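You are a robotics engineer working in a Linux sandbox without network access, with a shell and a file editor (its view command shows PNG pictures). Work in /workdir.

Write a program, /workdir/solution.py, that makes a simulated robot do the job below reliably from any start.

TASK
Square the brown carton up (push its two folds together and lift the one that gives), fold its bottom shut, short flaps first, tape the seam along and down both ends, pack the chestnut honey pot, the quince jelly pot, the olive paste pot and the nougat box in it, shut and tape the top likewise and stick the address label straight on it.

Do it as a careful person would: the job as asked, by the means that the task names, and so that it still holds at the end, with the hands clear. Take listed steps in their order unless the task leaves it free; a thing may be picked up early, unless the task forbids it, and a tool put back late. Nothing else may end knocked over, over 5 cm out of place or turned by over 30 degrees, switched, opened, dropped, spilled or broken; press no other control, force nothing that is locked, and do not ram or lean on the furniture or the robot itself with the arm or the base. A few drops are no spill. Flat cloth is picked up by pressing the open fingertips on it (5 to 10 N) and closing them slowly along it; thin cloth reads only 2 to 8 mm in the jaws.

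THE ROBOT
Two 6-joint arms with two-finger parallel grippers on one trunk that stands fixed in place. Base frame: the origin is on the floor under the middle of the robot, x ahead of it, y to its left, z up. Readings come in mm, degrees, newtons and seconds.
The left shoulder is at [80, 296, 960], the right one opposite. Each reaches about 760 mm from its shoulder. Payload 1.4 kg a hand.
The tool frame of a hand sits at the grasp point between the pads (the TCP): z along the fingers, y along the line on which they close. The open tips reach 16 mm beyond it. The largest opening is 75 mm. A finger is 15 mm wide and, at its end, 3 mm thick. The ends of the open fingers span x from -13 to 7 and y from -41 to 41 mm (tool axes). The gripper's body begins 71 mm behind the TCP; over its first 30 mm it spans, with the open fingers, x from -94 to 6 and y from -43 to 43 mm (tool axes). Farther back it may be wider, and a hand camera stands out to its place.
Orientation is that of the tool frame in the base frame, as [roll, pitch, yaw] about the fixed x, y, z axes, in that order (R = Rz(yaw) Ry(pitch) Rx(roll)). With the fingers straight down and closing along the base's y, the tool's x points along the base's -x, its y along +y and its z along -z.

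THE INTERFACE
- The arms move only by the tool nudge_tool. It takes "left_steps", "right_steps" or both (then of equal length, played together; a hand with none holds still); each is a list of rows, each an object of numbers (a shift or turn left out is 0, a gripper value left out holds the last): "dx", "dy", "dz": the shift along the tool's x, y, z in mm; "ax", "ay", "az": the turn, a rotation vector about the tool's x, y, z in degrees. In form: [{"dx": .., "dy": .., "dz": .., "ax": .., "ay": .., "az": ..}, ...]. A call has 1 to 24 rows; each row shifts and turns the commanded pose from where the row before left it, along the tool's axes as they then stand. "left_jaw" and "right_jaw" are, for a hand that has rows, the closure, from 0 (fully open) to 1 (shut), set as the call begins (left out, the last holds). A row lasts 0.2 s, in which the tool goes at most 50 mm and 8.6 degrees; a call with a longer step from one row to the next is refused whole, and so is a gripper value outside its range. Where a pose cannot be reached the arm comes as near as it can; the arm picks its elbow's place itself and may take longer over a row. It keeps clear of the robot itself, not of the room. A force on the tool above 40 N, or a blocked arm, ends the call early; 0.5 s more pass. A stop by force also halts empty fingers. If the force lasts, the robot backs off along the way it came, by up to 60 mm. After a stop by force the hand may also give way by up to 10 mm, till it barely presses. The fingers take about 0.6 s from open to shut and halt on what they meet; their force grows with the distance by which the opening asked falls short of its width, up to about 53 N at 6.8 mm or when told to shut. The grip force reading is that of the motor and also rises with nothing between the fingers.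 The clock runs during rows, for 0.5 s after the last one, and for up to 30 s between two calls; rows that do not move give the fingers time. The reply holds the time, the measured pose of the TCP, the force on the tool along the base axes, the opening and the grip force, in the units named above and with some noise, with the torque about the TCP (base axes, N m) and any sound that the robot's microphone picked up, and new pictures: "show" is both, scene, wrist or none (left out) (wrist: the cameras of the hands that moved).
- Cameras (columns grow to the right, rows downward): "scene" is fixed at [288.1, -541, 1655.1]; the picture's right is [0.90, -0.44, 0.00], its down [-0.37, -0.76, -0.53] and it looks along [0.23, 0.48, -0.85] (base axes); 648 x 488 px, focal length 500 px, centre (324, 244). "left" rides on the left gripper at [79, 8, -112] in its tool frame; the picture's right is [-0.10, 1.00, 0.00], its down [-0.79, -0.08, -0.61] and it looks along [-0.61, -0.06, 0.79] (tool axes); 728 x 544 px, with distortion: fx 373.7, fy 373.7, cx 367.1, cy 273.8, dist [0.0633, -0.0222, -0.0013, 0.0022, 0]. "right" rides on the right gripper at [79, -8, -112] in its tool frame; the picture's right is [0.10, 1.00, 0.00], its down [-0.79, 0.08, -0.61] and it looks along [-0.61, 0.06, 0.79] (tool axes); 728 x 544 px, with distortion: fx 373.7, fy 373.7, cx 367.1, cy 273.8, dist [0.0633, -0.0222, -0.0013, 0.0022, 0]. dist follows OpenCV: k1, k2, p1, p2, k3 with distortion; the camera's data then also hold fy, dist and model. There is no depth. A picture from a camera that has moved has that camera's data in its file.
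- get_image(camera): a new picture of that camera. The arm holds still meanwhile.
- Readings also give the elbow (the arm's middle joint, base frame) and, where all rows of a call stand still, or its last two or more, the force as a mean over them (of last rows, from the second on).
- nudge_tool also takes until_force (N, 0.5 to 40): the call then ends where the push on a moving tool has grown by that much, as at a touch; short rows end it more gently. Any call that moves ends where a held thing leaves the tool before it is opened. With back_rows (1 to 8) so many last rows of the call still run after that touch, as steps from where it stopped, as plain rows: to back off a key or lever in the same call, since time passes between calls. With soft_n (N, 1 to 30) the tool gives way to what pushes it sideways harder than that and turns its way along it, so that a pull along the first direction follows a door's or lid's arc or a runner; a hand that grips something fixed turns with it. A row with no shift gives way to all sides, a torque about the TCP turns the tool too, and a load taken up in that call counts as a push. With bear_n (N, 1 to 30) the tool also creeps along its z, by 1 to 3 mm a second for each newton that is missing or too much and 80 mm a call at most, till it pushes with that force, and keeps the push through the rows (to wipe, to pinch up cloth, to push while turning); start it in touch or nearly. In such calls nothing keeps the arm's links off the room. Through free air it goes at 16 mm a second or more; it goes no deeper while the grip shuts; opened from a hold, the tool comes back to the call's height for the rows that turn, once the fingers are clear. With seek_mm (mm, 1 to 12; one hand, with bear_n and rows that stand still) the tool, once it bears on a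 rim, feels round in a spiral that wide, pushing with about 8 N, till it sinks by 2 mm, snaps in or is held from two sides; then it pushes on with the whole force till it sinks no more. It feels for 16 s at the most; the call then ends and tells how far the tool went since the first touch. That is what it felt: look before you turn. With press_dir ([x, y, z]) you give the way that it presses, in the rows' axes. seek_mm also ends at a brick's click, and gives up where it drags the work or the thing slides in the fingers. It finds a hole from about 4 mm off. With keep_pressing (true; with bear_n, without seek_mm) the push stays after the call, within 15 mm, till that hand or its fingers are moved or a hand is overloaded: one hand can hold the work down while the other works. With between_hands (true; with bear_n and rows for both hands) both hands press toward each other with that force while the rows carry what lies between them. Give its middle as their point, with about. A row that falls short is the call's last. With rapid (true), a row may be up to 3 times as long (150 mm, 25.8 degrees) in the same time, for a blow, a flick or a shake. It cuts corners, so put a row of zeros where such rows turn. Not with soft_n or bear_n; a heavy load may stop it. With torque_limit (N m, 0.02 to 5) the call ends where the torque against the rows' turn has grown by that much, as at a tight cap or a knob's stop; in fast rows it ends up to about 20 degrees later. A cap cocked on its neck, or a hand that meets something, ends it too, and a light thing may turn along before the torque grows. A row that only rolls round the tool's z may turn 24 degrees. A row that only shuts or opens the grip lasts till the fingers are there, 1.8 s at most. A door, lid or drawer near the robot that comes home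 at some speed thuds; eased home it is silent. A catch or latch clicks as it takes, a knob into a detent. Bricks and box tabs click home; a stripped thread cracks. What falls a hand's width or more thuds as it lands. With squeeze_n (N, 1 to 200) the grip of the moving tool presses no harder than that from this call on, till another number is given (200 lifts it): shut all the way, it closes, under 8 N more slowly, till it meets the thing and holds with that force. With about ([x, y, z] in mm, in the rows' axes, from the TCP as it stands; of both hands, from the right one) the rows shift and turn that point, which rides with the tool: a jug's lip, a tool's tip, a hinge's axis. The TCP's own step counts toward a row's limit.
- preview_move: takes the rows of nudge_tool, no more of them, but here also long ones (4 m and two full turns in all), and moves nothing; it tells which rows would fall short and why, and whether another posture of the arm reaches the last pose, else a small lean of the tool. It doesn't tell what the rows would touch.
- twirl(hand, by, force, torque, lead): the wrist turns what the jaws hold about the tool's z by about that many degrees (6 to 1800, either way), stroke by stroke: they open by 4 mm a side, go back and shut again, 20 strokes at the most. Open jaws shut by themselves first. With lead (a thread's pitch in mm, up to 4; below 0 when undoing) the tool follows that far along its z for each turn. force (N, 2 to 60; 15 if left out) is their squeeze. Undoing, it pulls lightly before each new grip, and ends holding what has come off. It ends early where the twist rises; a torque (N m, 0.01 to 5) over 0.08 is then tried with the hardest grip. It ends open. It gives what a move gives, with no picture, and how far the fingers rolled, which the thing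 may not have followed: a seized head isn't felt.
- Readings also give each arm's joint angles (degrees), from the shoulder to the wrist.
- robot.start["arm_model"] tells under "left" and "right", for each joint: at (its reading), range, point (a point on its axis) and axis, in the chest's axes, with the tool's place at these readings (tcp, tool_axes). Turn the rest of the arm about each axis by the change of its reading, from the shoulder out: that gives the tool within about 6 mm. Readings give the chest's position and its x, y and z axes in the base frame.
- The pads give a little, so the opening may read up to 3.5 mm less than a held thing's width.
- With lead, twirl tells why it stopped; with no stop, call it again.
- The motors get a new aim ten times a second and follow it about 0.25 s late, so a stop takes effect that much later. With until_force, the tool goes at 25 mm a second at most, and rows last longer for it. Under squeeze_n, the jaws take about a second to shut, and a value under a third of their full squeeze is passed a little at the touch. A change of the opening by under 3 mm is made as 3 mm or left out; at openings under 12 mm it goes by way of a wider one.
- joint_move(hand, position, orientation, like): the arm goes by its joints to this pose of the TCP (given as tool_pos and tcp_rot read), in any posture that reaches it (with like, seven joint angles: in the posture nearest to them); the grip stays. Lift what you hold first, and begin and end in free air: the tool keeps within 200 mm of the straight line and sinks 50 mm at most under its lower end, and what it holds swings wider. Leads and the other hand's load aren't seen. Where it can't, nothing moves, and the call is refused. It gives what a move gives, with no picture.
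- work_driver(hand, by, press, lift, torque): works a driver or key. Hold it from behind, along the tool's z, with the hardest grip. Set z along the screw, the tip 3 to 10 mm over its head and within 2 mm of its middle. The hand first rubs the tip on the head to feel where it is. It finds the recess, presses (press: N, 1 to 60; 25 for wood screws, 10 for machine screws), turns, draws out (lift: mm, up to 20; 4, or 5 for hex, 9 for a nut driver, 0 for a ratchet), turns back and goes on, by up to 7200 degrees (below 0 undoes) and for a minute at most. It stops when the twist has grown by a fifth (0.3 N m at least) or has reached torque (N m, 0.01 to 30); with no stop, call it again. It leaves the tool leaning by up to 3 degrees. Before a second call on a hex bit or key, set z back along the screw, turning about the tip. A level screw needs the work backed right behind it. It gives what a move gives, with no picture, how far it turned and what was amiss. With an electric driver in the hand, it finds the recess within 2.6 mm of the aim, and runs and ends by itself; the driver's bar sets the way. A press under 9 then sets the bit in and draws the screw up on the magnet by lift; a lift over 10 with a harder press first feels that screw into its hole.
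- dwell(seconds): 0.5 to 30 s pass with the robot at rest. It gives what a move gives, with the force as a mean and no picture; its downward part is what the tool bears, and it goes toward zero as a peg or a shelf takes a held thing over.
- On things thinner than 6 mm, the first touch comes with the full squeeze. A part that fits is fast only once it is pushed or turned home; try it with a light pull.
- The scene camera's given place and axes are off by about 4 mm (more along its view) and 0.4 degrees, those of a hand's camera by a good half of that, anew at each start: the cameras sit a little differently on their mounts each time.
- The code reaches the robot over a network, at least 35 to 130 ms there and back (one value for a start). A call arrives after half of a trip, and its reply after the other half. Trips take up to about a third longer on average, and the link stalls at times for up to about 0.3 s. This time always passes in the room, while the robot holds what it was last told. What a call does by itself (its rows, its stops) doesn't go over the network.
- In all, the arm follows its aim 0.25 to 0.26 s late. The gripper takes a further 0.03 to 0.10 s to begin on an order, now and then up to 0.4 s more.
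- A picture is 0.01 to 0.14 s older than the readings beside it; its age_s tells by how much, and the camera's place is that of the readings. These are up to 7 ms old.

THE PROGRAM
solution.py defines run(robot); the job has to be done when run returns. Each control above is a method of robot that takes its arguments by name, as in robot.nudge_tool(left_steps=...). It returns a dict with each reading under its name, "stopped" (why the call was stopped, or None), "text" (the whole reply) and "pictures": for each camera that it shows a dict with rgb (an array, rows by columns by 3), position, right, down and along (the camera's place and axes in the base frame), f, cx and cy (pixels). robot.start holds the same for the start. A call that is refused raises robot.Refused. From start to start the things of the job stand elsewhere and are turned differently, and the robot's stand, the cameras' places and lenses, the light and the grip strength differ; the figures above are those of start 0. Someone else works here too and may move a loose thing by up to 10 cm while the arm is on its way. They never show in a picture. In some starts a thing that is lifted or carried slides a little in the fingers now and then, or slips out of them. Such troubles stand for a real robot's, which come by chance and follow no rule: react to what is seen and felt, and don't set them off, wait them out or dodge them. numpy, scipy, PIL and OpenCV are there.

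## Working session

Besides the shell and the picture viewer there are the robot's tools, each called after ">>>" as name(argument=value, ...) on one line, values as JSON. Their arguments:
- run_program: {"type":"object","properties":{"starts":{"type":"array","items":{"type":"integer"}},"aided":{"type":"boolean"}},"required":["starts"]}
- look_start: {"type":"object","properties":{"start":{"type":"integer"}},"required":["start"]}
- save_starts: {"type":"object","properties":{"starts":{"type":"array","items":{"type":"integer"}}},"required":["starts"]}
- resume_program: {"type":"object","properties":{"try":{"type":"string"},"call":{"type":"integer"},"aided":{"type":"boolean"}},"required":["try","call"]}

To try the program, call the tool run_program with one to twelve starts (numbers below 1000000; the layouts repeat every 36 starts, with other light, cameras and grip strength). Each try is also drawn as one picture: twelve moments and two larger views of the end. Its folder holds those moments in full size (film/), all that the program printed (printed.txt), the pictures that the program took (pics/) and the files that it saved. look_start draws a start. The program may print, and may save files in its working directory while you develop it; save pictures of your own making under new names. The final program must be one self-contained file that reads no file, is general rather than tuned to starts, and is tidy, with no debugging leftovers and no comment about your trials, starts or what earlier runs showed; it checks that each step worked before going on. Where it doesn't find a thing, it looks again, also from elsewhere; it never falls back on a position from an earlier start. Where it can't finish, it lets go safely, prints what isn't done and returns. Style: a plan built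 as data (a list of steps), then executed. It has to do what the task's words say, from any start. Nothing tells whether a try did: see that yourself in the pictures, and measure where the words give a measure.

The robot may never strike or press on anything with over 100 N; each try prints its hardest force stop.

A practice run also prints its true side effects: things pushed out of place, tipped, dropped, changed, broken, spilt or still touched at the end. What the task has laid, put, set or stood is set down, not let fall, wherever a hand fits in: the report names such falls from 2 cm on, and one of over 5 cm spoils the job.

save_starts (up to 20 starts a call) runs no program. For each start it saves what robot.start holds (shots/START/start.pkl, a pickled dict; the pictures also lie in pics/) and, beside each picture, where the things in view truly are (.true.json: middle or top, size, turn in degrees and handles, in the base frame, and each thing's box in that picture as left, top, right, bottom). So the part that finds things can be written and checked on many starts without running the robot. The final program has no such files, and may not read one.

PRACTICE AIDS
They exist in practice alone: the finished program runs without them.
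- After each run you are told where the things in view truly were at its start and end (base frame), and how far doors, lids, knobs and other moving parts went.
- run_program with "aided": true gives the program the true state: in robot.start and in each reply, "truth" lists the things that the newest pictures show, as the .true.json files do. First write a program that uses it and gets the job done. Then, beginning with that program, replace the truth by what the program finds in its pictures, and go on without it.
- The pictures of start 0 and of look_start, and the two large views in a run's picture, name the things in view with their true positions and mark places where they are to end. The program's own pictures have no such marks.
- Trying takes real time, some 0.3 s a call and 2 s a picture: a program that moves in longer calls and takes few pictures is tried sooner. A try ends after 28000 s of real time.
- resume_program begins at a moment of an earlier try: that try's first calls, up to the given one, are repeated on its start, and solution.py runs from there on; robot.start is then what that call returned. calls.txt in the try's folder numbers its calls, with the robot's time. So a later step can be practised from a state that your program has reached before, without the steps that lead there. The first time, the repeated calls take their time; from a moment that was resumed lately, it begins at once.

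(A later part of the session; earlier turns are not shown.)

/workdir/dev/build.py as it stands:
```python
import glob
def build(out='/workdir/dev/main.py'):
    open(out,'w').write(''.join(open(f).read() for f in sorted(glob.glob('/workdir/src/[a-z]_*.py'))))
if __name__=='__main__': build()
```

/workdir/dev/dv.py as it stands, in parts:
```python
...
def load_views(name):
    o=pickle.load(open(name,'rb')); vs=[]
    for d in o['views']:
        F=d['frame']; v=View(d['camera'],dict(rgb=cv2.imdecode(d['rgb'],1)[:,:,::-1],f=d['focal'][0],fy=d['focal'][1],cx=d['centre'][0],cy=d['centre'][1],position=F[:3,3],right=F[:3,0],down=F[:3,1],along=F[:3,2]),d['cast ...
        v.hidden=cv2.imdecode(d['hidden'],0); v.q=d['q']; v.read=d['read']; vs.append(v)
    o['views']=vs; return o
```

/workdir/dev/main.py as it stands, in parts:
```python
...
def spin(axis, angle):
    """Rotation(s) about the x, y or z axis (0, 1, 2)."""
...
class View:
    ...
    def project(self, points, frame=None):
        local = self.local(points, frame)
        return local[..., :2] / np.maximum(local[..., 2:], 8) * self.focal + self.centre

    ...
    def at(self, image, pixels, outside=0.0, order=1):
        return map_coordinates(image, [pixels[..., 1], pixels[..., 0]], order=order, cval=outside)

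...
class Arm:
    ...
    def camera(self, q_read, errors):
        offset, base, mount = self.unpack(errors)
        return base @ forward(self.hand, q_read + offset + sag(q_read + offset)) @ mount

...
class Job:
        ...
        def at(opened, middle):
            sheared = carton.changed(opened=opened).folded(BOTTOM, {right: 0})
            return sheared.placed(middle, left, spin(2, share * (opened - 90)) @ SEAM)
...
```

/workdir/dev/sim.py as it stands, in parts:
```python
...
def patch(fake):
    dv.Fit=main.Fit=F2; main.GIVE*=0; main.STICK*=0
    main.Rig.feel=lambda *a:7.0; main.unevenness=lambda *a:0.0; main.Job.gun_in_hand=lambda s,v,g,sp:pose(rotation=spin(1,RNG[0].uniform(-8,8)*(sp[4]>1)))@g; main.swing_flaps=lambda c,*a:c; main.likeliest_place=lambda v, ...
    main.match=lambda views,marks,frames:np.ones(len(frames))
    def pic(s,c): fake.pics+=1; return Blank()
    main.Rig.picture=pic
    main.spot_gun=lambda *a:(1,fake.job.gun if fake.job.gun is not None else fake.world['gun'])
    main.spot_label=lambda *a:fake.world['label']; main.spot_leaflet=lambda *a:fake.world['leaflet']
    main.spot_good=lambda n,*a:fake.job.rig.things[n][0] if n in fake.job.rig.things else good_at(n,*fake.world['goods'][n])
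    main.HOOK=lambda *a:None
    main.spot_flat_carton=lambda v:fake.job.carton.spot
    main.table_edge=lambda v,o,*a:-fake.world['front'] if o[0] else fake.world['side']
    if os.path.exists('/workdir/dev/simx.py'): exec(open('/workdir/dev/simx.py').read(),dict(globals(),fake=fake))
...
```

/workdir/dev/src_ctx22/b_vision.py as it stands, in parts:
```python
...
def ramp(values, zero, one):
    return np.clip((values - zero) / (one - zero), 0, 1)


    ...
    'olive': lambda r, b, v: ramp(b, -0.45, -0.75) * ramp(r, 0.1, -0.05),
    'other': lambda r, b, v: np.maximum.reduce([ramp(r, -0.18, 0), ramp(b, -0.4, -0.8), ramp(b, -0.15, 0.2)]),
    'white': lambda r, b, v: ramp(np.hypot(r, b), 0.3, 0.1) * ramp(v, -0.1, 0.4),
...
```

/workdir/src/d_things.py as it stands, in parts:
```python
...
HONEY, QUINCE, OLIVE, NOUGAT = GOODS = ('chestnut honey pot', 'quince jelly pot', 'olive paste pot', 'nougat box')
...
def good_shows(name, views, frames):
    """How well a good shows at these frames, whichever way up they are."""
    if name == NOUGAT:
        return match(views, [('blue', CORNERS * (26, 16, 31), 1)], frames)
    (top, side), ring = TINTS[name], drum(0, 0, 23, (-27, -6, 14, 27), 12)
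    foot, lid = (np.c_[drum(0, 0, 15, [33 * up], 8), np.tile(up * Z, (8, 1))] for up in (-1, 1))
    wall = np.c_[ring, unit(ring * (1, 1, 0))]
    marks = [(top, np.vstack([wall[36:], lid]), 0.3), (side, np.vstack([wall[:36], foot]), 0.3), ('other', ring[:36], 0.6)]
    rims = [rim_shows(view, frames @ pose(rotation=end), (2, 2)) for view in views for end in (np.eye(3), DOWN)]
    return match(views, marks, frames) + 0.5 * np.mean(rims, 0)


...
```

View /workdir/v/m.png

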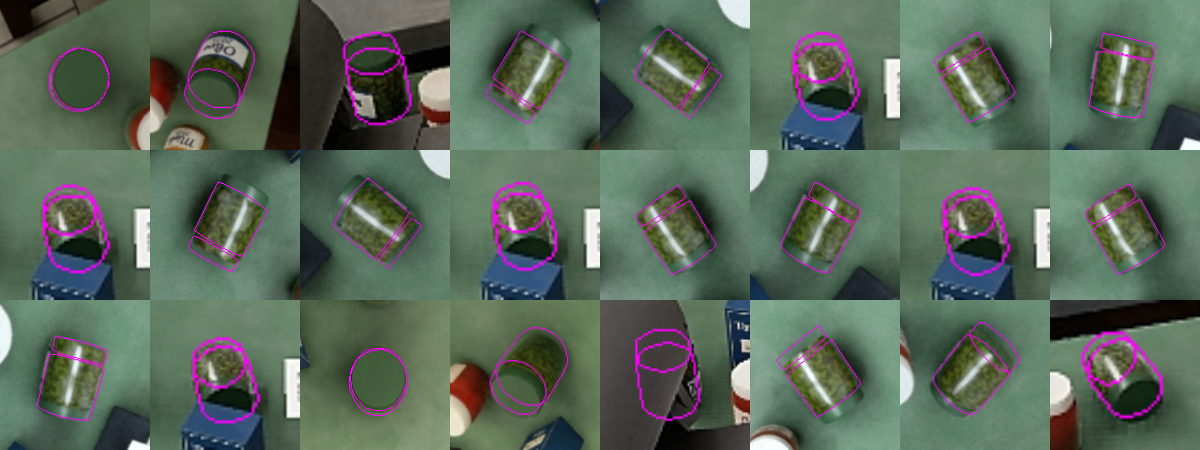

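```bash
cd /workdir/dev && cat > t29.py <<'E'
from dv import *
np.set_printoptions(linewidth=200)
for f in ['121_start350/sf_194','122_start350/sf_226']:
    o=load_views(f'/workdir/runs/{f}.pkl'); t=o['t']; c=np.array(t['centre'],float)+(-3,0,0)
    a=-spin(2,t['yaw']+90)@X; n=np.cross(Z,a); zs=np.arange(-48,49,6)
    print('  ',zs)
    for v in o['views']:
        P=c+zs[:,None,None]*a+np.array([-16,-10,10,16])[None,:,None]*n+12*Z
        for k in range(3): print(v.camera[0],'rbv'[k],(v.at(v.colours[...,k],v.project(P)).mean(1)*100).astype(int))
E
python t29.py
```

```text
   [-48 -42 -36 -30 -24 -18 -12  -6   0   6  12  18  24  30  36  42  48]
l r [-23 -24 -24 -21  -4  -3  -3  -2  -4  -5  -6  -6  -6 -29 -32 -26 -26]
l b [-25 -25 -25 -24 -68 -52 -58 -62 -60 -52 -50 -42 -52 -31 -31 -28 -27]
l v [ -2  -6 -15 -26 -34 -27 -25 -43 -36 -25 -24 -27 -34 -28 -30 -30 -29]
l r [-24 -24 -26 -22  -3  -3  -4  -3  -3  -3  -4  -5  -8 -23 -28 -24 -23]
l b [-26 -27 -29 -38 -37 -36 -45 -44 -35 -31 -32 -33 -43 -24 -26 -25 -24]
l v [-17 -24 -37 -39  -7 -15 -14 -15  -6  -8 -12 -11 -37 -16 -27 -34 -35]
s r [-23 -20 -15  -8  -5  -3  -2  -2  -2  -1  -4 -12 -16 -24 -50 -61 -55]
s b [-24 -24 -26 -28 -32 -31 -30 -31 -32 -32 -32 -30 -26 -28 -47 -39 -18]
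s v [   4    2   -4   -8  -16  -18  -14  -10  -12  -16  -18  -25  -25  -57 -111 -121  -99]
   [-48 -42 -36 -30 -24 -18 -12  -6   0   6  12  18  24  30  36  42  48]
l r [-24 -23 -23 -16  -3  -4  -2  -2  -3  -3  -2  -4 -13 -30 -32 -23 -22]
l b [-26 -26 -26 -34 -58 -63 -48 -49 -51 -51 -50 -54 -67 -34 -32 -24 -24]
l v [  4   0  -5 -15 -21 -18 -14 -12 -17  -5 -15 -11 -49 -24 -29 -13  -4]
l r [-22 -23 -25 -18  -1  -3  -3  -2  -2  -2  -2  -1  -7 -20 -28 -25 -25]
l b [-26 -28 -42 -46 -36 -38 -40 -33 -36 -33 -34 -36 -54 -27 -30 -26 -27]
l v [-20 -31 -40 -38 -12  -8  -9  -9  -8 -13 -17 -24 -46 -27 -30 -14 -11]
s r [-22 -19 -13  -6  -4  -4  -3  -3  -3  -4  -8 -14 -18 -32 -54 -57 -54]
s b [-23 -25 -27 -25 -23 -23 -24 -26 -28 -26 -26 -25 -25 -37 -55 -56 -54]
s v [  3   2   0   1   0   1   3   1  -3  -5 -10 -16 -22 -63 -99 -98 -94]
```

```bash
cd /workdir && python - <<'E'
p='src/d_things.py'; s=open(p).read()
def sub(a,b):
    global s
    assert s.count(a)==1,a
    s=s.replace(a,b)
sub('''    marks = [(top, np.vstack([wall[36:], lid]), 0.3), (side, np.vstack([wall[:36], foot]), 0.3), ('other', ring[:36], 0.6)]
''','''    marks = [('deep green' if name == OLIVE else top, np.vstack([wall[36:], lid]), 0.3),
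             (side, np.vstack([wall[:36], foot]), 0.3), ('other', ring[:36], 0.6)]
''')
open(p,'w').write(s)
p='src/b_vision.py'; s=open(p).read()
sub("""    'other': lambda""","""    'deep green': lambda r, b, v: ramp(r, -0.25, -0.31),
    'other': lambda""")
open(p,'w').write(s)
E
python dev/build.py; cd dev; OPENBLAS_NUM_THREADS=1 python t28.py olive
```

```text
start336/sf_266 oli 3 150 0 (0, array([-0., -5.]), '')  0.22 0.87  0.02 0.79 1.7
start350/sf_194 oli 3 150 90 (90, array([-3., -3.]), -180)  0.25 0.87  0.33 1.06 1.5
start350/sf_205 oli 3 150 90 (90, array([-4., -3.]), -178)  0.32 0.88  0.35 1.05 1.6
start350/sf_220 oli 3 150 90 (90, array([-4., -2.]), 177)  0.3 0.87  0.33 1.05 1.6
start350/sf_237 oli 3 150 90 (90, array([-4., -3.]), -178)  0.33 0.87  0.35 1.03 1.5
start350/sf_252 oli 3 150 90 (90, array([-5., -2.]), 175)  0.29 0.87  0.35 1.04 1.4
start332/sf_136 oli 3 150 0 (0, array([-7.,  4.]), '')  0.24 0.86  0.15 0.62 1.6
start350/sf_226 oli 3 150 90 (90, array([-6., -4.]), 176)  0.27 0.92  0.36 1.09 1.5
```

View /workdir/v/m.png

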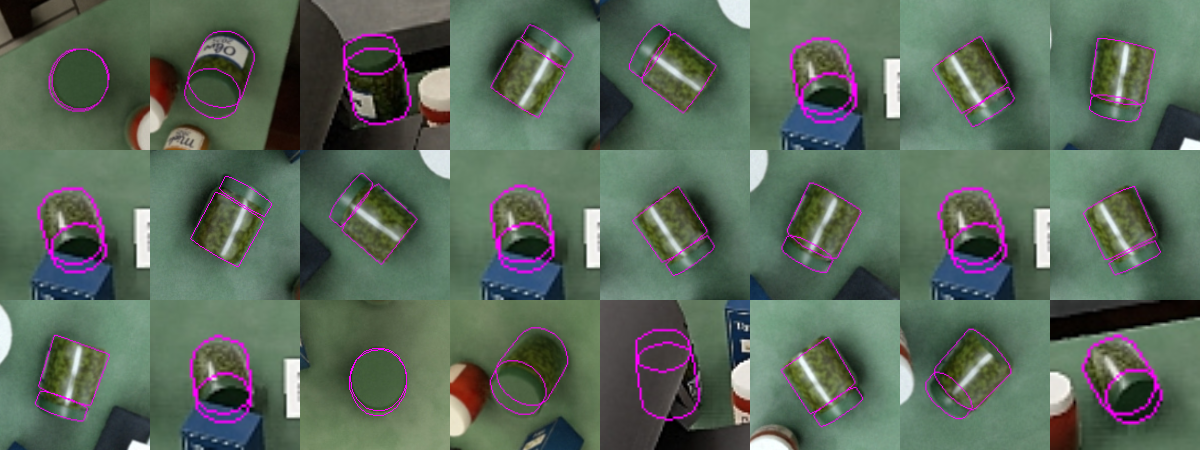

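```bash
cd /workdir && sed -i 's/    main.spot_good=lambda/    main.spot_good=main.spot_fallen=lambda/' dev/sim.py && python dev/build.py && (cd dev; OPENBLAS_NUM_THREADS=1 python sim.py 5 14) && python dev/final.py && cp solution.py dev/solution_123.py
```

```text
5 raise the short top flaps: 'nougat box' @ |17:BUGTraceback (most recent call last): |17:BUGTraceback (most recent call last): |17:BUGTraceback (most recent call last): |17:BUGTraceback (most recent call last): [505c 3544r 73p 36s aside1 b[ 420 -120] p[380 -55]]
14 raise the short top flaps: 'nougat box' @ |17:BUGTraceback (most recent call last): |17:BUGTraceback (most recent call last): |17:BUGTraceback (most recent call last): |17:BUGTraceback (most recent call last): [509c 3629r 73p 29s aside2 b[ 420 -120] p[380 -55]]
unused attr lift
2838 lines; longest 130 ; over 130: 0
```

>>> run_program(starts=[433,441,419,425,415,420])

```text
start 433: the program ran to its end; ended at 2254 s after 1232 calls; force stops 0; side effects: none; picture: runs/123_start433/film.png
truly, at the start (base frame, mm): brown carton middle [495.0, -92.0, 722.0], turned -100.0 degrees; chestnut honey pot middle [374.0, 275.0, 753.0], turned -92.0 degrees; brown carton inside top [452.0, -84.0, 803.0], turned -100.0 degrees; quince jelly pot middle [401.0, 184.0, 753.0], turned 172.0 degrees; olive paste pot middle [483.0, 114.0, 753.0], turned -63.0 degrees; nougat box middle [586.0, 194.0, 755.0], turned 18.0 degrees; address label middle [631.0, 66.0, 795.0], turned -86.0 degrees; brown carton left bottom flap middle [414.0, -48.0, 728.0], turned to 0.0 degrees (shut 90.0, open 0.0); brown carton front bottom flap middle [405.0, -77.0, 722.0], turned to 0.0 degrees (shut 90.0, open 0.0); brown carton back bottom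 flap middle [379.0, -234.0, 731.0], turned to 0.0 degrees (shut 90.0, open 0.0); brown carton left wall middle [500.0, -62.0, 728.0], turned to 2.0 degrees (shut 90.0, open 0.0); brown carton right bottom flap middle [378.0, -265.0, 725.0], turned to -0.0 degrees (shut 90.0, open 0.0); brown carton back wall middle [469.0, -249.0, 731.0], turned to 178.0 degrees (shut 90.0, open 0.0); brown carton right wall middle [464.0, -279.0, 725.0], turned to 2.0 degrees (shut 90.0, open 0.0); brown carton left top flap middle [587.0, -77.0, 728.0], turned to 0.0 degrees (shut 90.0, open 0.0); brown carton front top flap middle [586.0, -107.0, 722.0], turned to 0.0 degrees (shut 90.0, open 0.0)
truly, at the end (base frame, mm): brown carton middle [332.0, -220.0, 772.0], turned 120.0 degrees; address label middle [374.0, -191.0, 826.0], turned -150.0 degrees; brown carton front top flap middle [367.0, -200.0, 823.0], turned to 90.2 degrees (shut 90.0, open 0.0); brown carton left top flap middle [438.0, -241.0, 819.0], turned to 89.9 degrees (shut 90.0, open 0.0); brown carton left wall middle [458.0, -276.0, 772.0], turned to 89.9 degrees (shut 90.0, open 0.0); brown carton right top flap middle [367.0, -117.0, 819.0], turned to 89.9 degrees (shut 90.0, open 0.0); brown carton back top flap middle [438.0, -159.0, 823.0], turned to 90.1 degrees (shut 90.0, open 0.0); red tape gun middle [470.0, -475.0, 749.0], turned 2.0 degrees; brown carton back wall middle [474.0, -138.0, 772.0], turned to 90.1 degrees (shut 90.0, open 0.0)
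truly, parts that move: brown carton left bottom flap turns from 90 (shut) to 0 (open) degrees: 0 at the start, -0.8 to 99.2 on the way, 89.7 at the end; brown carton front bottom flap turns from 90 (shut) to 0 (open) degrees: 0 at the start, -2.5 to 90.3 on the way, 90 at the end; brown carton back bottom flap turns from 90 (shut) to 0 (open) degrees: 0 at the start, -57.6 to 90.3 on the way, 90 at the end; brown carton left wall turns from 90 (shut) to 0 (open) degrees: 2 at the start, 2 to 132.6 on the way, 89.9 at the end; brown carton right bottom flap turns from 90 (shut) to 0 (open) degrees: -0 at the start, -12.9 to 99.5 on the way, 89.7 at the end; brown carton back wall turns from 90 (shut) to 0 (open) degrees: 178 at the start, 47.4 to 178 on the way, 90.1 at the end; brown carton right wall turns from 90 (shut) to 0 (open) degrees: 2 at the start, 2 to 132.6 on the way, 89.9 at the end; brown carton left top flap turns from 90 (shut) to 0 (open) degrees: 0 at the start, -28.3 to 97.3 on the way, 89.9 at the end
The carton is packed, taped and labelled.

start 441: the program ran to its end; ended at 2005 s after 1067 calls; force stops 0; side effects: none; picture: runs/123_start441/film.png
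truly, at the start (base frame, mm): brown carton middle [485.0, -195.0, 722.0], turned -83.0 degrees; chestnut honey pot middle [324.0, 11.0, 753.0], turned 106.0 degrees; brown carton inside top [441.0, -201.0, 803.0], turned -83.0 degrees; quince jelly pot middle [305.0, 96.0, 753.0], turned 115.0 degrees; olive paste pot middle [445.0, 73.0, 753.0], turned 173.0 degrees; nougat box middle [329.0, 194.0, 755.0], turned 40.0 degrees; address label middle [621.0, -12.0, 795.0], turned -72.0 degrees; brown carton left bottom flap middle [395.0, -177.0, 728.0], turned to 0.0 degrees (shut 90.0, open 0.0); brown carton front bottom flap middle [395.0, -207.0, 722.0], turned to 0.0 degrees (shut 90.0, open 0.0); brown carton left wall middle [481.0, -166.0, 728.0], turned to 2.0 degrees (shut 90.0, open 0.0); brown carton back bottom flap middle [416.0, -366.0, 731.0], turned to 0.0 degrees (shut 90.0, open 0.0); brown carton right bottom flap middle [423.0, -395.0, 725.0], turned to -0.0 degrees (shut 90.0, open 0.0); brown carton back wall middle [506.0, -354.0, 731.0], turned to 178.0 degrees (shut 90.0, open 0.0); brown carton left top flap middle [568.0, -154.0, 728.0], turned to 0.0 degrees (shut 90.0, open 0.0); brown carton front top flap middle [576.0, -184.0, 722.0], turned to 0.0 degrees (shut 90.0, open 0.0); brown carton back top flap middle [597.0, -342.0, 731.0], turned to 0.0 degrees (shut 90.0, open 0.0)
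truly, at the end (base frame, mm): brown carton middle [344.0, -268.0, 772.0], turned 115.0 degrees; address label middle [378.0, -242.0, 825.0], turned -148.0 degrees; brown carton front top flap middle [381.0, -251.0, 823.0], turned to 90.2 degrees (shut 90.0, open 0.0); brown carton left top flap middle [448.0, -297.0, 819.0], turned to 89.9 degrees (shut 90.0, open 0.0); brown carton right top flap middle [388.0, -168.0, 819.0], turned to 89.9 degrees (shut 90.0, open 0.0); brown carton left wall middle [465.0, -334.0, 772.0], turned to 89.2 degrees (shut 90.0, open 0.0); brown carton back top flap middle [455.0, -214.0, 823.0], turned to 90.1 degrees (shut 90.0, open 0.0); brown carton front bottom flap middle [381.0, -251.0, 722.0], turned to 90.0 degrees (shut 90.0, open 0.0); brown carton right wall middle [371.0, -131.0, 772.0], turned to 89.2 degrees (shut 90.0, open 0.0); brown carton back wall middle [491.0, -197.0, 772.0], turned to 90.8 degrees (shut 90.0, open 0.0); red tape gun middle [485.0, -537.0, 749.0], turned 19.0 degrees
truly, parts that move: brown carton left bottom flap turns from 90 (shut) to 0 (open) degrees: 0 at the start, -0.2 to 98.1 on the way, 89.7 at the end; brown carton front bottom flap turns from 90 (shut) to 0 (open) degrees: 0 at the start, -3.1 to 90.3 on the way, 90 at the end; brown carton left wall turns from 90 (shut) to 0 (open) degrees: 2 at the start, 2 to 128.7 on the way, 89.2 at the end; brown carton back bottom flap turns from 90 (shut) to 0 (open) degrees: 0 at the start, -58.4 to 90.3 on the way, 90 at the end; brown carton right bottom flap turns from 90 (shut) to 0 (open) degrees: -0 at the start, -0.8 to 98.5 on the way, 89.7 at the end; brown carton back wall turns from 90 (shut) to 0 (open) degrees: 178 at the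 start, 51.3 to 178 on the way, 90.8 at the end; brown carton left top flap turns from 90 (shut) to 0 (open) degrees: 0 at the start, -28.8 to 98.6 on the way, 89.9 at the end; brown carton front top flap turns from 90 (shut) to 0 (open) degrees: 0 at the start, -0.3 to 90.3 on the way, 90.2 at the end
The carton is packed, taped and labelled.

start 419: the program ran to its end; ended at 1999 s after 1095 calls; force stops 0; side effects: none; picture: runs/123_start419/film.png
truly, at the start (base frame, mm): brown carton middle [446.0, -173.0, 722.0], turned -62.0 degrees; chestnut honey pot middle [329.0, 132.0, 753.0], turned 65.0 degrees; brown carton inside top [407.0, -194.0, 803.0], turned -62.0 degrees; quince jelly pot middle [316.0, 38.0, 753.0], turned 158.0 degrees; olive paste pot middle [471.0, 12.0, 753.0], turned -149.0 degrees; nougat box middle [505.0, 132.0, 755.0], turned 180.0 degrees; address label middle [616.0, -12.0, 795.0], turned -120.0 degrees; brown carton left bottom flap middle [355.0, -187.0, 728.0], turned to 0.0 degrees (shut 90.0, open 0.0); brown carton front bottom flap middle [365.0, -216.0, 722.0], turned to 0.0 degrees (shut 90.0, open 0.0); brown carton left wall middle [432.0, -147.0, 728.0], turned to 2.0 degrees (shut 90.0, open 0.0); brown carton back bottom flap middle [440.0, -357.0, 731.0], turned to 0.0 degrees (shut 90.0, open 0.0); brown carton left top flap middle [509.0, -106.0, 728.0], turned to 0.0 degrees (shut 90.0, open 0.0); brown carton front top flap middle [527.0, -131.0, 722.0], turned to 0.0 degrees (shut 90.0, open 0.0); brown carton back wall middle [521.0, -315.0, 731.0], turned to 178.0 degrees (shut 90.0, open 0.0); brown carton right bottom flap middle [457.0, -382.0, 725.0], turned to -0.0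 degrees (shut 90.0, open 0.0); brown carton right wall middle [535.0, -342.0, 725.0], turned to 2.0 degrees (shut 90.0, open 0.0)
truly, at the end (base frame, mm): brown carton middle [333.0, -176.0, 772.0], turned 121.0 degrees; chestnut honey pot middle [432.0, 300.0, 753.0], turned 81.0 degrees; address label middle [426.0, -122.0, 825.0], turned -150.0 degrees; brown carton front top flap middle [368.0, -155.0, 823.0], turned to 90.2 degrees (shut 90.0, open 0.0); brown carton left top flap middle [440.0, -195.0, 819.0], turned to 90.0 degrees (shut 90.0, open 0.0); brown carton left wall middle [461.0, -230.0, 772.0], turned to 89.7 degrees (shut 90.0, open 0.0); brown carton back top flap middle [439.0, -113.0, 823.0], turned to 90.3 degrees (shut 90.0, open 0.0); brown carton front bottom flap middle [368.0, -155.0, 722.0], turned to 90.0 degrees (shut 90.0, open 0.0); red tape gun middle [487.0, -591.0, 749.0], turned 12.0 degrees
truly, parts that move: brown carton left bottom flap turns from 90 (shut) to 0 (open) degrees: 0 at the start, -1.3 to 101.2 on the way, 89.7 at the end; brown carton front bottom flap turns from 90 (shut) to 0 (open) degrees: 0 at the start, -0.3 to 90.3 on the way, 90 at the end; brown carton left wall turns from 90 (shut) to 0 (open) degrees: 2 at the start, 2 to 132.8 on the way, 89.7 at the end; brown carton back bottom flap turns from 90 (shut) to 0 (open) degrees: 0 at the start, -44.9 to 90.3 on the way, 90 at the end; brown carton left top flap turns from 90 (shut) to 0 (open) degrees: 0 at the start, -28.4 to 100 on the way, 90 at the end; brown carton front top flap turns from 90 (shut) to 0 (open) degrees: 0 at the start, -0.5 to 90.3 on the way, 90.2 at the end; brown carton back wall turns from 90 (shut) to 0 (open) degrees: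 178 at the start, 47.2 to 178 on the way, 90.3 at the end; brown carton right bottom flap turns from 90 (shut) to 0 (open) degrees: -0 at the start, -10.5 to 100.9 on the way, 89.7 at the end
The carton is packed, taped and labelled.

start 425: the program ran to its end; ended at 1688 s after 888 calls; force stops 0; side effects: none; picture: runs/123_start425/film.png
truly, at the start (base frame, mm): brown carton middle [441.0, -141.0, 722.0], turned -104.0 degrees; chestnut honey pot middle [441.0, 118.0, 753.0], turned 141.0 degrees; brown carton inside top [398.0, -130.0, 803.0], turned -104.0 degrees; quince jelly pot middle [336.0, 85.0, 753.0], turned 161.0 degrees; olive paste pot middle [440.0, 235.0, 753.0], turned -100.0 degrees; nougat box middle [340.0, 286.0, 755.0], turned -13.0 degrees; address label middle [624.0, 23.0, 795.0], turned -80.0 degrees; brown carton left bottom flap middle [364.0, -91.0, 728.0], turned to 0.0 degrees (shut 90.0, open 0.0); brown carton front bottom flap middle [353.0, -119.0, 722.0], turned to 0.0 degrees (shut 90.0, open 0.0); brown carton left wall middle [449.0, -112.0, 728.0], turned to 2.0 degrees (shut 90.0, open 0.0); brown carton back bottom flap middle [315.0, -274.0, 731.0], turned to 0.0 degrees (shut 90.0, open 0.0); brown carton left top flap middle [534.0, -132.0, 728.0], turned to 0.0 degrees (shut 90.0, open 0.0); brown carton back wall middle [404.0, -296.0, 731.0], turned to 178.0 degrees (shut 90.0, open 0.0); brown carton front top flap middle [530.0, -162.0, 722.0], turned to 0.0 degrees (shut 90.0, open 0.0); brown carton back top flap middle [492.0, -318.0, 731.0], turned to 0.0 degrees (shut 90.0, open 0.0); small sauce bottle middle [440.0, 779.0, 800.0], turned -90.0 degrees
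truly, at the end (base frame, mm): brown carton middle [352.0, -263.0, 772.0], turned 120.0 degrees; address label middle [395.0, -236.0, 825.0], turned -150.0 degrees; brown carton front top flap middle [387.0, -243.0, 823.0], turned to 90.3 degrees (shut 90.0, open 0.0); brown carton left top flap middle [458.0, -284.0, 819.0], turned to 90.0 degrees (shut 90.0, open 0.0); brown carton right top flap middle [387.0, -161.0, 819.0], turned to 90.0 degrees (shut 90.0, open 0.0); brown carton left wall middle [479.0, -320.0, 772.0], turned to 89.9 degrees (shut 90.0, open 0.0); brown carton back top flap middle [458.0, -202.0, 823.0], turned to 90.1 degrees (shut 90.0, open 0.0); brown carton front bottom flap middle [387.0, -243.0, 722.0], turned to 90.0 degrees (shut 90.0, open 0.0); brown carton right wall middle [367.0, -126.0, 772.0], turned to 89.9 degrees (shut 90.0, open 0.0); red tape gun middle [479.0, -548.0, 749.0], turned -9.0 degrees; brown carton back wall middle [494.0, -182.0, 772.0], turned to 90.1 degrees (shut 90.0, open 0.0)
truly, parts that move: brown carton left bottom flap turns from 90 (shut) to 0 (open) degrees: 0 at the start, -1.2 to 98.4 on the way, 89.7 at the end; brown carton front bottom flap turns from 90 (shut) to 0 (open) degrees: 0 at the start, -1.8 to 90.3 on the way, 90 at the end; brown carton left wall turns from 90 (shut) to 0 (open) degrees: 2 at the start, 2 to 132.6 on the way, 89.9 at the end; brown carton back bottom flap turns from 90 (shut) to 0 (open) degrees: 0 at the start, -57.4 to 90.3 on the way, 90 at the end; brown carton left top flap turns from 90 (shut) to 0 (open) degrees: 0 at the start, -28.6 to 98.8 on the way, 90 at the end; brown carton back wall turns from 90 (shut) to 0 (open) degrees: 178 at the start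, 47.4 to 178 on the way, 90.1 at the end; brown carton front top flap turns from 90 (shut) to 0 (open) degrees: 0 at the start, -0.5 to 90.3 on the way, 90.3 at the end; brown carton back top flap turns from 90 (shut) to 0 (open) degrees: 0 at the start, -1 to 90.3 on the way, 90.1 at the end
The carton is packed, taped and labelled.

start 415: the program ran to its end; ended at 247 s after 133 calls; force stops 0; side effects: none; picture: runs/123_start415/film.png
truly, at the start (base frame, mm): brown carton middle [398.0, -171.0, 722.0], turned -100.0 degrees; chestnut honey pot middle [221.0, 195.0, 753.0], turned 87.0 degrees; brown carton inside top [354.0, -164.0, 803.0], turned -100.0 degrees; quince jelly pot middle [351.0, 69.0, 753.0], turned 10.0 degrees; olive paste pot middle [232.0, -6.0, 753.0], turned 137.0 degrees; nougat box middle [356.0, 156.0, 755.0], turned -70.0 degrees; address label middle [489.0, 40.0, 795.0], turned -69.0 degrees; brown carton left bottom flap middle [317.0, -127.0, 728.0], turned to 0.0 degrees (shut 90.0, open 0.0); brown carton front bottom flap middle [308.0, -156.0, 722.0], turned to 0.0 degrees (shut 90.0, open 0.0); brown carton left wall middle [403.0, -142.0, 728.0], turned to 2.0 degrees (shut 90.0, open 0.0); brown carton back bottom flap middle [281.0, -314.0, 731.0], turned to 0.0 degrees (shut 90.0, open 0.0); brown carton back wall middle [371.0, -329.0, 731.0], turned to 178.0 degrees (shut 90.0, open 0.0); brown carton right bottom flap middle [280.0, -344.0, 725.0], turned to -0.0 degrees (shut 90.0, open 0.0); brown carton left top flap middle [489.0, -156.0, 728.0], turned to 0.0 degrees (shut 90.0, open 0.0); brown carton front top flap middle [488.0, -187.0, 722.0], turned to 0.0 degrees (shut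 90.0, open 0.0); brown carton right wall middle [366.0, -359.0, 725.0], turned to 2.0 degrees (shut 90.0, open 0.0)
truly, at the end (base frame, mm): brown carton middle [398.0, -171.0, 722.0], turned -100.0 degrees; chestnut honey pot middle [221.0, 195.0, 753.0], turned 87.0 degrees; brown carton inside top [354.0, -164.0, 803.0], turned -100.0 degrees; quince jelly pot middle [431.0, 269.0, 753.0], turned 18.0 degrees; olive paste pot middle [238.0, -10.0, 753.0], turned 131.0 degrees; nougat box middle [502.0, 339.0, 755.0], turned 10.0 degrees; address label middle [489.0, 40.0, 795.0], turned -69.0 degrees; brown carton right bottom flap middle [280.0, -344.0, 725.0], turned to -0.0 degrees (shut 90.0, open 0.0); brown carton back bottom flap middle [281.0, -314.0, 731.0], turned to 0.0 degrees (shut 90.0, open 0.0); brown carton right wall middle [366.0, -359.0, 725.0], turned to 2.0 degrees (shut 90.0, open 0.0); brown carton back wall middle [371.0, -329.0, 731.0], turned to 178.0 degrees (shut 90.0, open 0.0); red tape gun middle [379.0, -525.0, 749.0], turned 17.0 degrees; brown carton back top flap middle [461.0, -344.0, 731.0], turned to 0.0 degrees (shut 90.0, open 0.0); brown carton front bottom flap middle [308.0, -156.0, 722.0], turned to 0.0 degrees (shut 90.0, open 0.0); brown carton left bottom flap middle [317.0, -127.0, 728.0], turned to 0.0 degrees (shut 90.0, open 0.0); brown carton left wall middle [403.0, -142.0, 728.0], turned to 2.0 degrees (shut 90.0, open 0.0)
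truly, parts that move: brown carton left bottom flap turns from 90 (shut) to 0 (open) degrees: 0 at the start, 0 to 0 on the way, 0 at the end; brown carton front bottom flap turns from 90 (shut) to 0 (open) degrees: 0 at the start, 0 to 0 on the way, 0 at the end; brown carton left wall turns from 90 (shut) to 0 (open) degrees: 2 at the start, 2 to 2 on the way, 2 at the end; brown carton back bottom flap turns from 90 (shut) to 0 (open) degrees: 0 at the start, 0 to 0 on the way, 0 at the end; brown carton back wall turns from 90 (shut) to 0 (open) degrees: 178 at the start, 178 to 178 on the way, 178 at the end; brown carton right bottom flap turns from 90 (shut) to 0 (open) degrees: -0 at the start, -0 to -0 on the way, -0 at the end; brown carton left top flap turns from 90 (shut) to 0 (open) degrees: 0 at the start, 0 to 0 on the way, 0 at the end; brown carton front top flap turns from 90 (shut) to 0 (open) degrees: 0 at the start, 0 to 0 on the way, 0 at the end
Stopped: the left hand has no room at [208. 204. 816.]. Not done: lay the carton out; square the carton up; stand it on its head; push it on till it stays square; lean a short bottom flap in; fold the short bottom flaps down; fold the long bottom flaps over them; tape its bottom; turn it upright; open its top out; pack the chestnut honey pot; pack the quince jelly pot; pack the olive paste pot; pack the nougat box; see that all goods are in; raise the short top flaps; lean a short top flap in; fold the short top flaps down; fold the long top flaps over them; tape its top; stick the label on; see that the label is on; lay the gun back; take the hands clear

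start 420: the program ran to its end; ended at 1674 s after 905 calls; force stops 0; side effects: none; picture: runs/123_start420/film.png
truly, at the start (base frame, mm): brown carton middle [301.0, -122.0, 722.0], turned -98.0 degrees; chestnut honey pot middle [230.0, 46.0, 753.0], turned -109.0 degrees; brown carton inside top [257.0, -116.0, 803.0], turned -98.0 degrees; quince jelly pot middle [258.0, 206.0, 753.0], turned 69.0 degrees; olive paste pot middle [371.0, 58.0, 753.0], turned 168.0 degrees; nougat box middle [344.0, 169.0, 755.0], turned -174.0 degrees; address label middle [483.0, 36.0, 795.0], turned -103.0 degrees; brown carton left wall middle [305.0, -92.0, 728.0], turned to 2.0 degrees (shut 90.0, open 0.0); brown carton left top flap middle [392.0, -105.0, 728.0], turned to 0.0 degrees (shut 90.0, open 0.0); brown carton front top flap middle [392.0, -135.0, 722.0], turned to 0.0 degrees (shut 90.0, open 0.0); brown carton left bottom flap middle [219.0, -80.0, 728.0], turned to 0.0 degrees (shut 90.0, open 0.0); brown carton front bottom flap middle [211.0, -110.0, 722.0], turned to 0.0 degrees (shut 90.0, open 0.0); brown carton back wall middle [279.0, -281.0, 731.0], turned to 178.0 degrees (shut 90.0, open 0.0); label feeder middle [509.0, 29.0, 757.0], turned -103.0 degrees; brown carton back top flap middle [369.0, -293.0, 731.0], turned to 0.0 degrees (shut 90.0, open 0.0); brown carton back bottom flap middle [189.0, -268.0, 731.0], turned to 0.0 degrees (shut 90.0, open 0.0)
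truly, at the end (base frame, mm): brown carton middle [328.0, -246.0, 772.0], turned 117.0 degrees; address label middle [431.0, -186.0, 825.0], turned -152.0 degrees; brown carton front top flap middle [365.0, -228.0, 823.0], turned to 90.1 degrees (shut 90.0, open 0.0); brown carton left top flap middle [431.0, -271.0, 819.0], turned to 89.9 degrees (shut 90.0, open 0.0); brown carton left wall middle [451.0, -307.0, 772.0], turned to 88.5 degrees (shut 90.0, open 0.0); brown carton back top flap middle [436.0, -187.0, 823.0], turned to 90.2 degrees (shut 90.0, open 0.0); brown carton right top flap middle [369.0, -143.0, 819.0], turned to 89.9 degrees (shut 90.0, open 0.0); brown carton front bottom flap middle [365.0, -228.0, 722.0], turned to 90.0 degrees (shut 90.0, open 0.0); red tape gun middle [412.0, -578.0, 749.0], turned 22.0 degrees; brown carton right wall middle [350.0, -107.0, 772.0], turned to 88.5 degrees (shut 90.0, open 0.0); brown carton back wall middle [473.0, -169.0, 772.0], turned to 91.5 degrees (shut 90.0, open 0.0)
truly, parts that move: brown carton left wall turns from 90 (shut) to 0 (open) degrees: 2 at the start, 2 to 130.9 on the way, 88.5 at the end; brown carton left top flap turns from 90 (shut) to 0 (open) degrees: 0 at the start, -27.8 to 96.4 on the way, 89.9 at the end; brown carton front top flap turns from 90 (shut) to 0 (open) degrees: 0 at the start, -0.3 to 90.3 on the way, 90.1 at the end; brown carton left bottom flap turns from 90 (shut) to 0 (open) degrees: 0 at the start, -0.5 to 98.4 on the way, 89.7 at the end; brown carton front bottom flap turns from 90 (shut) to 0 (open) degrees: 0 at the start, -2.8 to 90.3 on the way, 90 at the end; brown carton back wall turns from 90 (shut) to 0 (open) degrees: 178 at the start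, 49.1 to 178 on the way, 91.5 at the end; brown carton back top flap turns from 90 (shut) to 0 (open) degrees: 0 at the start, -2.2 to 90.3 on the way, 90.2 at the end; brown carton back bottom flap turns from 90 (shut) to 0 (open) degrees: 0 at the start, -52.1 to 90.3 on the way, 90 at the end
The carton is packed, taped and labelled.
```

```bash
cd /workdir; grep -A14 "BUG" /tmp/sim_5.txt | head -24; grep -n ">>" /tmp/sim_5.txt | tail -8; sed -n 236,276p src/g_flaps.py; sed -n 60,175p src/f_square.py
```

```text
RETRY BUGTraceback (most recent call last):
  File "/workdir/dev/main.py", line 1519, in attempt
    return step(self, *arguments)
  File "/workdir/dev/main.py", line 2279, in raise_short_flaps
    first_possible(lambda angle: self.swing_short_flaps(angle, KEPT * angle - 12, self.bench), (18, 10, 3))
    ~~~~~~~~~~~~~~^^^^^^^^^^^^^^^^^^^^^^^^^^^^^^^^^^^^^^^^^^^^^^^^^^^^^^^^^^^^^^^^^^^^^^^^^^^^^^^^^^^^^^^^^
  File "/workdir/dev/main.py", line 1495, in first_possible
    return action(choice)
  File "/workdir/dev/main.py", line 2279, in <lambda>
    first_possible(lambda angle: self.swing_short_flaps(angle, KEPT * angle - 12, self.bench), (18, 10, 3))
                                 ~~~~~~~~~~~~~~~~~~~~~~^^^^^^^^^^^^^^^^^^^^^^^^^^^^^^^^^^^^^^
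  File "/workdir/dev/main.py", line 2269, in swing_short_flaps
    self.bend(states + [states[-1].placed(middle, left, SEAM)] * 2, TOP, {LEFT: left, RIGHT: right})
    ~~~~~~~~~^^^^^^^^^^^^^^^^^^^^^^^^^^^^^^^^^^^^^^^^^^^^^^^^^^^^^^^^^^^^^^^^^^^^^^^^^^^^^^^^^^^^^^^
  File "/workdir/dev/main.py", line 2084, in bend
--
RETRY BUGTraceback (most recent call last):
  File "/workdir/dev/main.py", line 1519, in attempt
    return step(self, *arguments)
  File "/workdir/dev/main.py", line 2279, in raise_short_flaps
    first_possible(lambda angle: self.swing_short_flaps(angle, KEPT * angle - 12, self.bench), (18, 10, 3))
    ~~~~~~~~~~~~~~^^^^^^^^^^^^^^^^^^^^^^^^^^^^^^^^^^^^^^^^^^^^^^^^^^^^^^^^^^^^^^^^^^^^^^^^^^^^^^^^^^^^^^^^^
  File "/workdir/dev/main.py", line 1495, in first_possible
    return action(choice)
123:>> turn it upright 322 22.5
160:>> open its top out 360 23.4
167:>> pack the chestnut honey pot 382 25.3
172:>> pack the quince jelly pot 398 25.9
177:>> pack the olive paste pot 414 26.8
182:>> pack the nougat box 430 27.5
187:>> see that all goods are in 447 28.7
189:>> raise the short top flaps 449 28.7
        self.keep(goal)
        rig.park(RIGHT)
        self.find_carton([RIGHT], shear=1, flaps=3, others=[goal.changed(tipped=start.tipped)] * bool(lift))

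    def bring_to(self, middle, within=45.0):
        """Slides the carton to a place, with its seam the usual way, unless it stands so."""
        goal = self.carton.placed(middle, self.sides()[2], FAR)
        if norm(goal.rim() - self.carton.rim()).max() > within:
            self.tip_over(goal, (0, 0, 0), 0)

    def turn_upright(self):
        """Tips the carton by quarter turns, each time holding it where it comes to hang as it is to stand."""
        self.make_room()
        for _ in range(4):
            if self.carton.tipped == 90:
                self.tip_over(self.carton.changed(tipped=0).placed(self.bench, self.sides()[0], SEAM), (0, 60, 2))
            elif self.carton.tipped == 0:
                upright = self.carton.changed(tipped=-90).placed(self.packing, self.sides()[0], SEAM)
                first_possible(lambda run_in: self.tip_over(upright, (0, 5, 30), 10, run_in), (50, 25, 0))
        if self.carton.tipped != -90:
            raise Trouble('the carton does not come upright')

    def swing_short_flaps(self, angle, rest, middle):
        """Both hands bend the short top flaps to an angle, from which they spring back, and draw the carton to a place."""
        left, right = self.sides()[:2]
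        states = self.folding(TOP, {left: angle, right: angle}) + [self.carton.folded(TOP, {left: rest, right: rest})]
        self.bend(states + [states[-1].placed(middle, left, SEAM)] * 2, TOP, {LEFT: left, RIGHT: right})
        for hand in HANDS:
            self.let_go(hand)
        self.rig.park(LEFT)
        self.find_carton([RIGHT], shear=0.3, flaps=5)

    def raise_short_flaps(self):
        for name in GOODS:
            self.rig.things.pop(name, None)
        self.spread_long_flaps(TOP, 1.3)
        first_possible(lambda angle: self.swing_short_flaps(angle, KEPT * angle - 12, self.bench), (18, 10, 3))

    def open_out(self):
        self.swing_short_flaps(-52, -28, self.packing)
        self.rig.park(RIGHT)
        middle, frame = carton.frame[:3, 3] * (1, 1, 0), flat_pose(*carton.spot)
        wish = vec(max(460, self.front + 135), -140, 0)
        shifts = wish - middle + random.normal((-10, 20, 0), (35, 60, 0), (count, 3))
        turns = wrap(random.normal(-15, 11, count) - carton.spot[2])
        shifts[0], turns[0] = 0, 0
        shares, lead = np.linspace(0, 1, 7), random.choice([0.3, 1, 3], (count, 1))
        moves = pose(middle + shifts[:, None] * np.minimum(shares * np.maximum(lead, 1), 1)[..., None],
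                     spin(2, turns[:, None] * np.minimum(shares / np.minimum(lead, 1), 1))) @ pose(-middle)
        pin, push, wrist = (moves[:, -1] @ frame @ (x, y, 0, 1) for x, y in ((-135, -80), (-92, -285), (-220, -122)))
        cost = (0.15 * norm(middle + shifts - wish) + 25 * (turns != 0)
                + np.maximum(50 - self.gap_to_label(moves[:, -1] @ frame), 0) ** 2 / 20
                + self.room_around(flat_outlines(moves[:, -1] @ frame, (-300, 150)), (0, 0, 15, 15))
                + 2 * np.maximum([self.front - pin[:, 0], 265 - push[:, 0], 215 - wrist[:, 0],
                                  norm(wrist[:, :2] - shoulder_axis(LEFT)[:2]) - 535], 0).sum(0))
        moves, cost = moves[np.argsort(cost)[:4000]], np.sort(cost)[:4000]
        tight = self.room_around(flat_outlines(moves @ frame, (-274, 114)), (12, 0, 12, 12))
        cost += 10 * (tight - tight[:, :1]).max(1)
        self.cost = np.sort(cost)[0]  # dev
        return [[carton.moved(move) for move in moves[k]] for k in np.argsort(cost)[np.arange(38) ** 2]]

    def gap_to_label(self, frames):
        """How far from the label's free end the flaps would rise, with the flat carton lying at these frames."""
        return apart(flat_outlines(frames, (-255, 140)), self.rig.things['label'][0].corners())

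    def plan_squaring(self):
        def tried(path):
            self.hook_way(path[-1], ['other', *GOODS])
            self.push_way(path[-1], self.pin_way(path[-1], GOODS), GOODS)
            self.upending(squared(path[-1]), ['other', *GOODS])
            self.passing = []
            return path
        return first_possible(tried, self.slides())

    def slide(self, path):
        """Both hands' fingertips draw the flat carton over the table."""
        rig, ways, other, count = self.rig, {}, None, 2000
        for hand, span in ((LEFT, (-45, 90)), (RIGHT, (-255, -160))):
            rotation, lean = self.leaning(count)
            spots = rig.random.uniform((-40, span[0], 11), (40, span[1], 11), (count, 3))
            way = np.stack([touching(place(flat_pose(*state.spot), spots), Z, rotation) for state in path[:1] + path], 1)
            way[:, 0] = shifted(way[:, 0], 45 * Z)
            ways[hand] = self.pick(hand, path[:1] + path, (way, lean), 0, ['other'] * (other is None), other)
            other = rig[hand].reach(ways[hand])[0]
        for hand, way in ways.items():
            rig.travel(hand, way[0], jaws={hand: 0}, margin=15)
            rig.guide(hand, TIP)
        for k, force in [(1, 0), *((k, 7) for k in range(1, len(path) + 1)), (-1, 0)]:
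            rig.glide({hand: way[k] for hand, way in ways.items()}, dict.fromkeys(HANDS, -force * Z), step=8)
        rig.glide({hand: shifted(way[-1], 50 * Z) for hand, way in ways.items()}, step=12)
        self.keep(path[-1])

    def find_flat_carton(self, hand):
        """Looks at the flat carton anew. Tells how far it lay from where it was thought to be."""
        rig, was = self.rig, self.carton
        views = [rig.picture('scene')]
        for sight in (-Z, vec(.5, 0, -1), vec(0, .5 * SIDE[hand], -1)):
            views += filter(None, [rig.look(hand, place(was.frame, (-60 * SIDE[hand], 0, -40)), sight, 320)])
            for guess in (was.spot, spot_flat_carton(views)):
                if guess is not None:
                    if cos(guess[2] - was.spot[2]) < 0:
                        guess = half_turned(guess)
                    fit = Fit(flat_shape, guess, (15, 15, 5), views, 24, {'card': self.screens('carton', 'leaflet')})
                    if fit.quality > 0.6 and fit.matched > 40:
                        self.keep(was.changed(spot=fit.values, opened=FLAT))
                        return norm(self.carton.rim() - was.rim()).max()
        raise Trouble('the flat carton is not to be seen')

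    def lay_out(self):
        """Takes the goods out of the way and draws the flat carton to where both hands can work on it."""
        for _ in range(4):
            path = self.plan_squaring()
            stays = norm(path[-1].spot - path[0].spot) < 1
            print('slide', path[0].spot, path[-1].spot, round(self.cost))
            self.make_room([state.rim() for state in path]
                           + [block((-200, 131), (-300, 140), (0, 0), flat_pose(*path[-1].spot)).corners()])
            if self.find_flat_carton(LEFT) < 15:
                if stays:
                    return
                error = flat_pose(*self.carton.spot) @ inverse(flat_pose(*path[0].spot))
                self.rig.park(RIGHT)
                self.slide([state.moved(error) for state in path])
                if self.find_flat_carton(LEFT) < 20:
                    return

    def bare_lower_layer(self):
        """The left hand bends a flap of the upper layer up, while the right one keeps the carton from sliding."""
        rig, carton, count = self.rig, self.carton, 2000
        rig.park(RIGHT)
        rotation, lean = self.leaning(count)
        spots = place(flat_pose(*carton.spot), rig.random.uniform((0, -170, 11), (80, -90, 11), (count, 3)))
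        holds = np.stack([touching(spots + height * Z, Z, rotation) for height in (45, 0, 0, 0)], 1)
        hooking = rig.joints(LEFT, self.hook_way(carton, ['other'])[[0, 0, 2, -2]])
        hold = holds[rig.choose(RIGHT, holds, lean, ['carton'], 0, [], 30, other=hooking, apart=0)][:2]
        print('hold', rig.chosen)
        way = self.hook_way(carton, [], rig.joints(RIGHT, hold[[0, 1, 1]]))
        print('hook', rig.chosen, way[1, :3, 2] * 100)
        rig.travel(LEFT, way[0], jaws={LEFT: HOOKING[LEFT]}, margin=15)
        rig.travel(RIGHT, hold[0], jaws={RIGHT: 0}, margin=15)
        self.press(RIGHT, hold, 10)
        pushes = [ahead * carton.ahead + up * Z for ahead, up in ((0, 0), (0, -1), (4, 0), (5, 4), *[(3, 0)] * 4, (0, 0))]
        for _ in range(2):
            if (self.lead_finger(LEFT, way, pushes)[3:5] @ carton.ahead).mean() > -11:
                break
        self.keep(carton.folded(BOTTOM, {BACK: RAISED}))
        self.lift_off(RIGHT)
        rig.back_off(LEFT, 30)
        self.find_flat_carton(RIGHT)

    def square_up(self):
        """The left hand holds the lower layer fast while the right one pushes the folds together and lifts its own."""
        rig = self.rig
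        if self.carton.opened > 35:
            return
        if self.find_flat_carton(LEFT) > 15 or self.troubled:
            self.lay_out()
        if self.carton.flaps[BOTTOM, BACK] > RAISED / 2:
```

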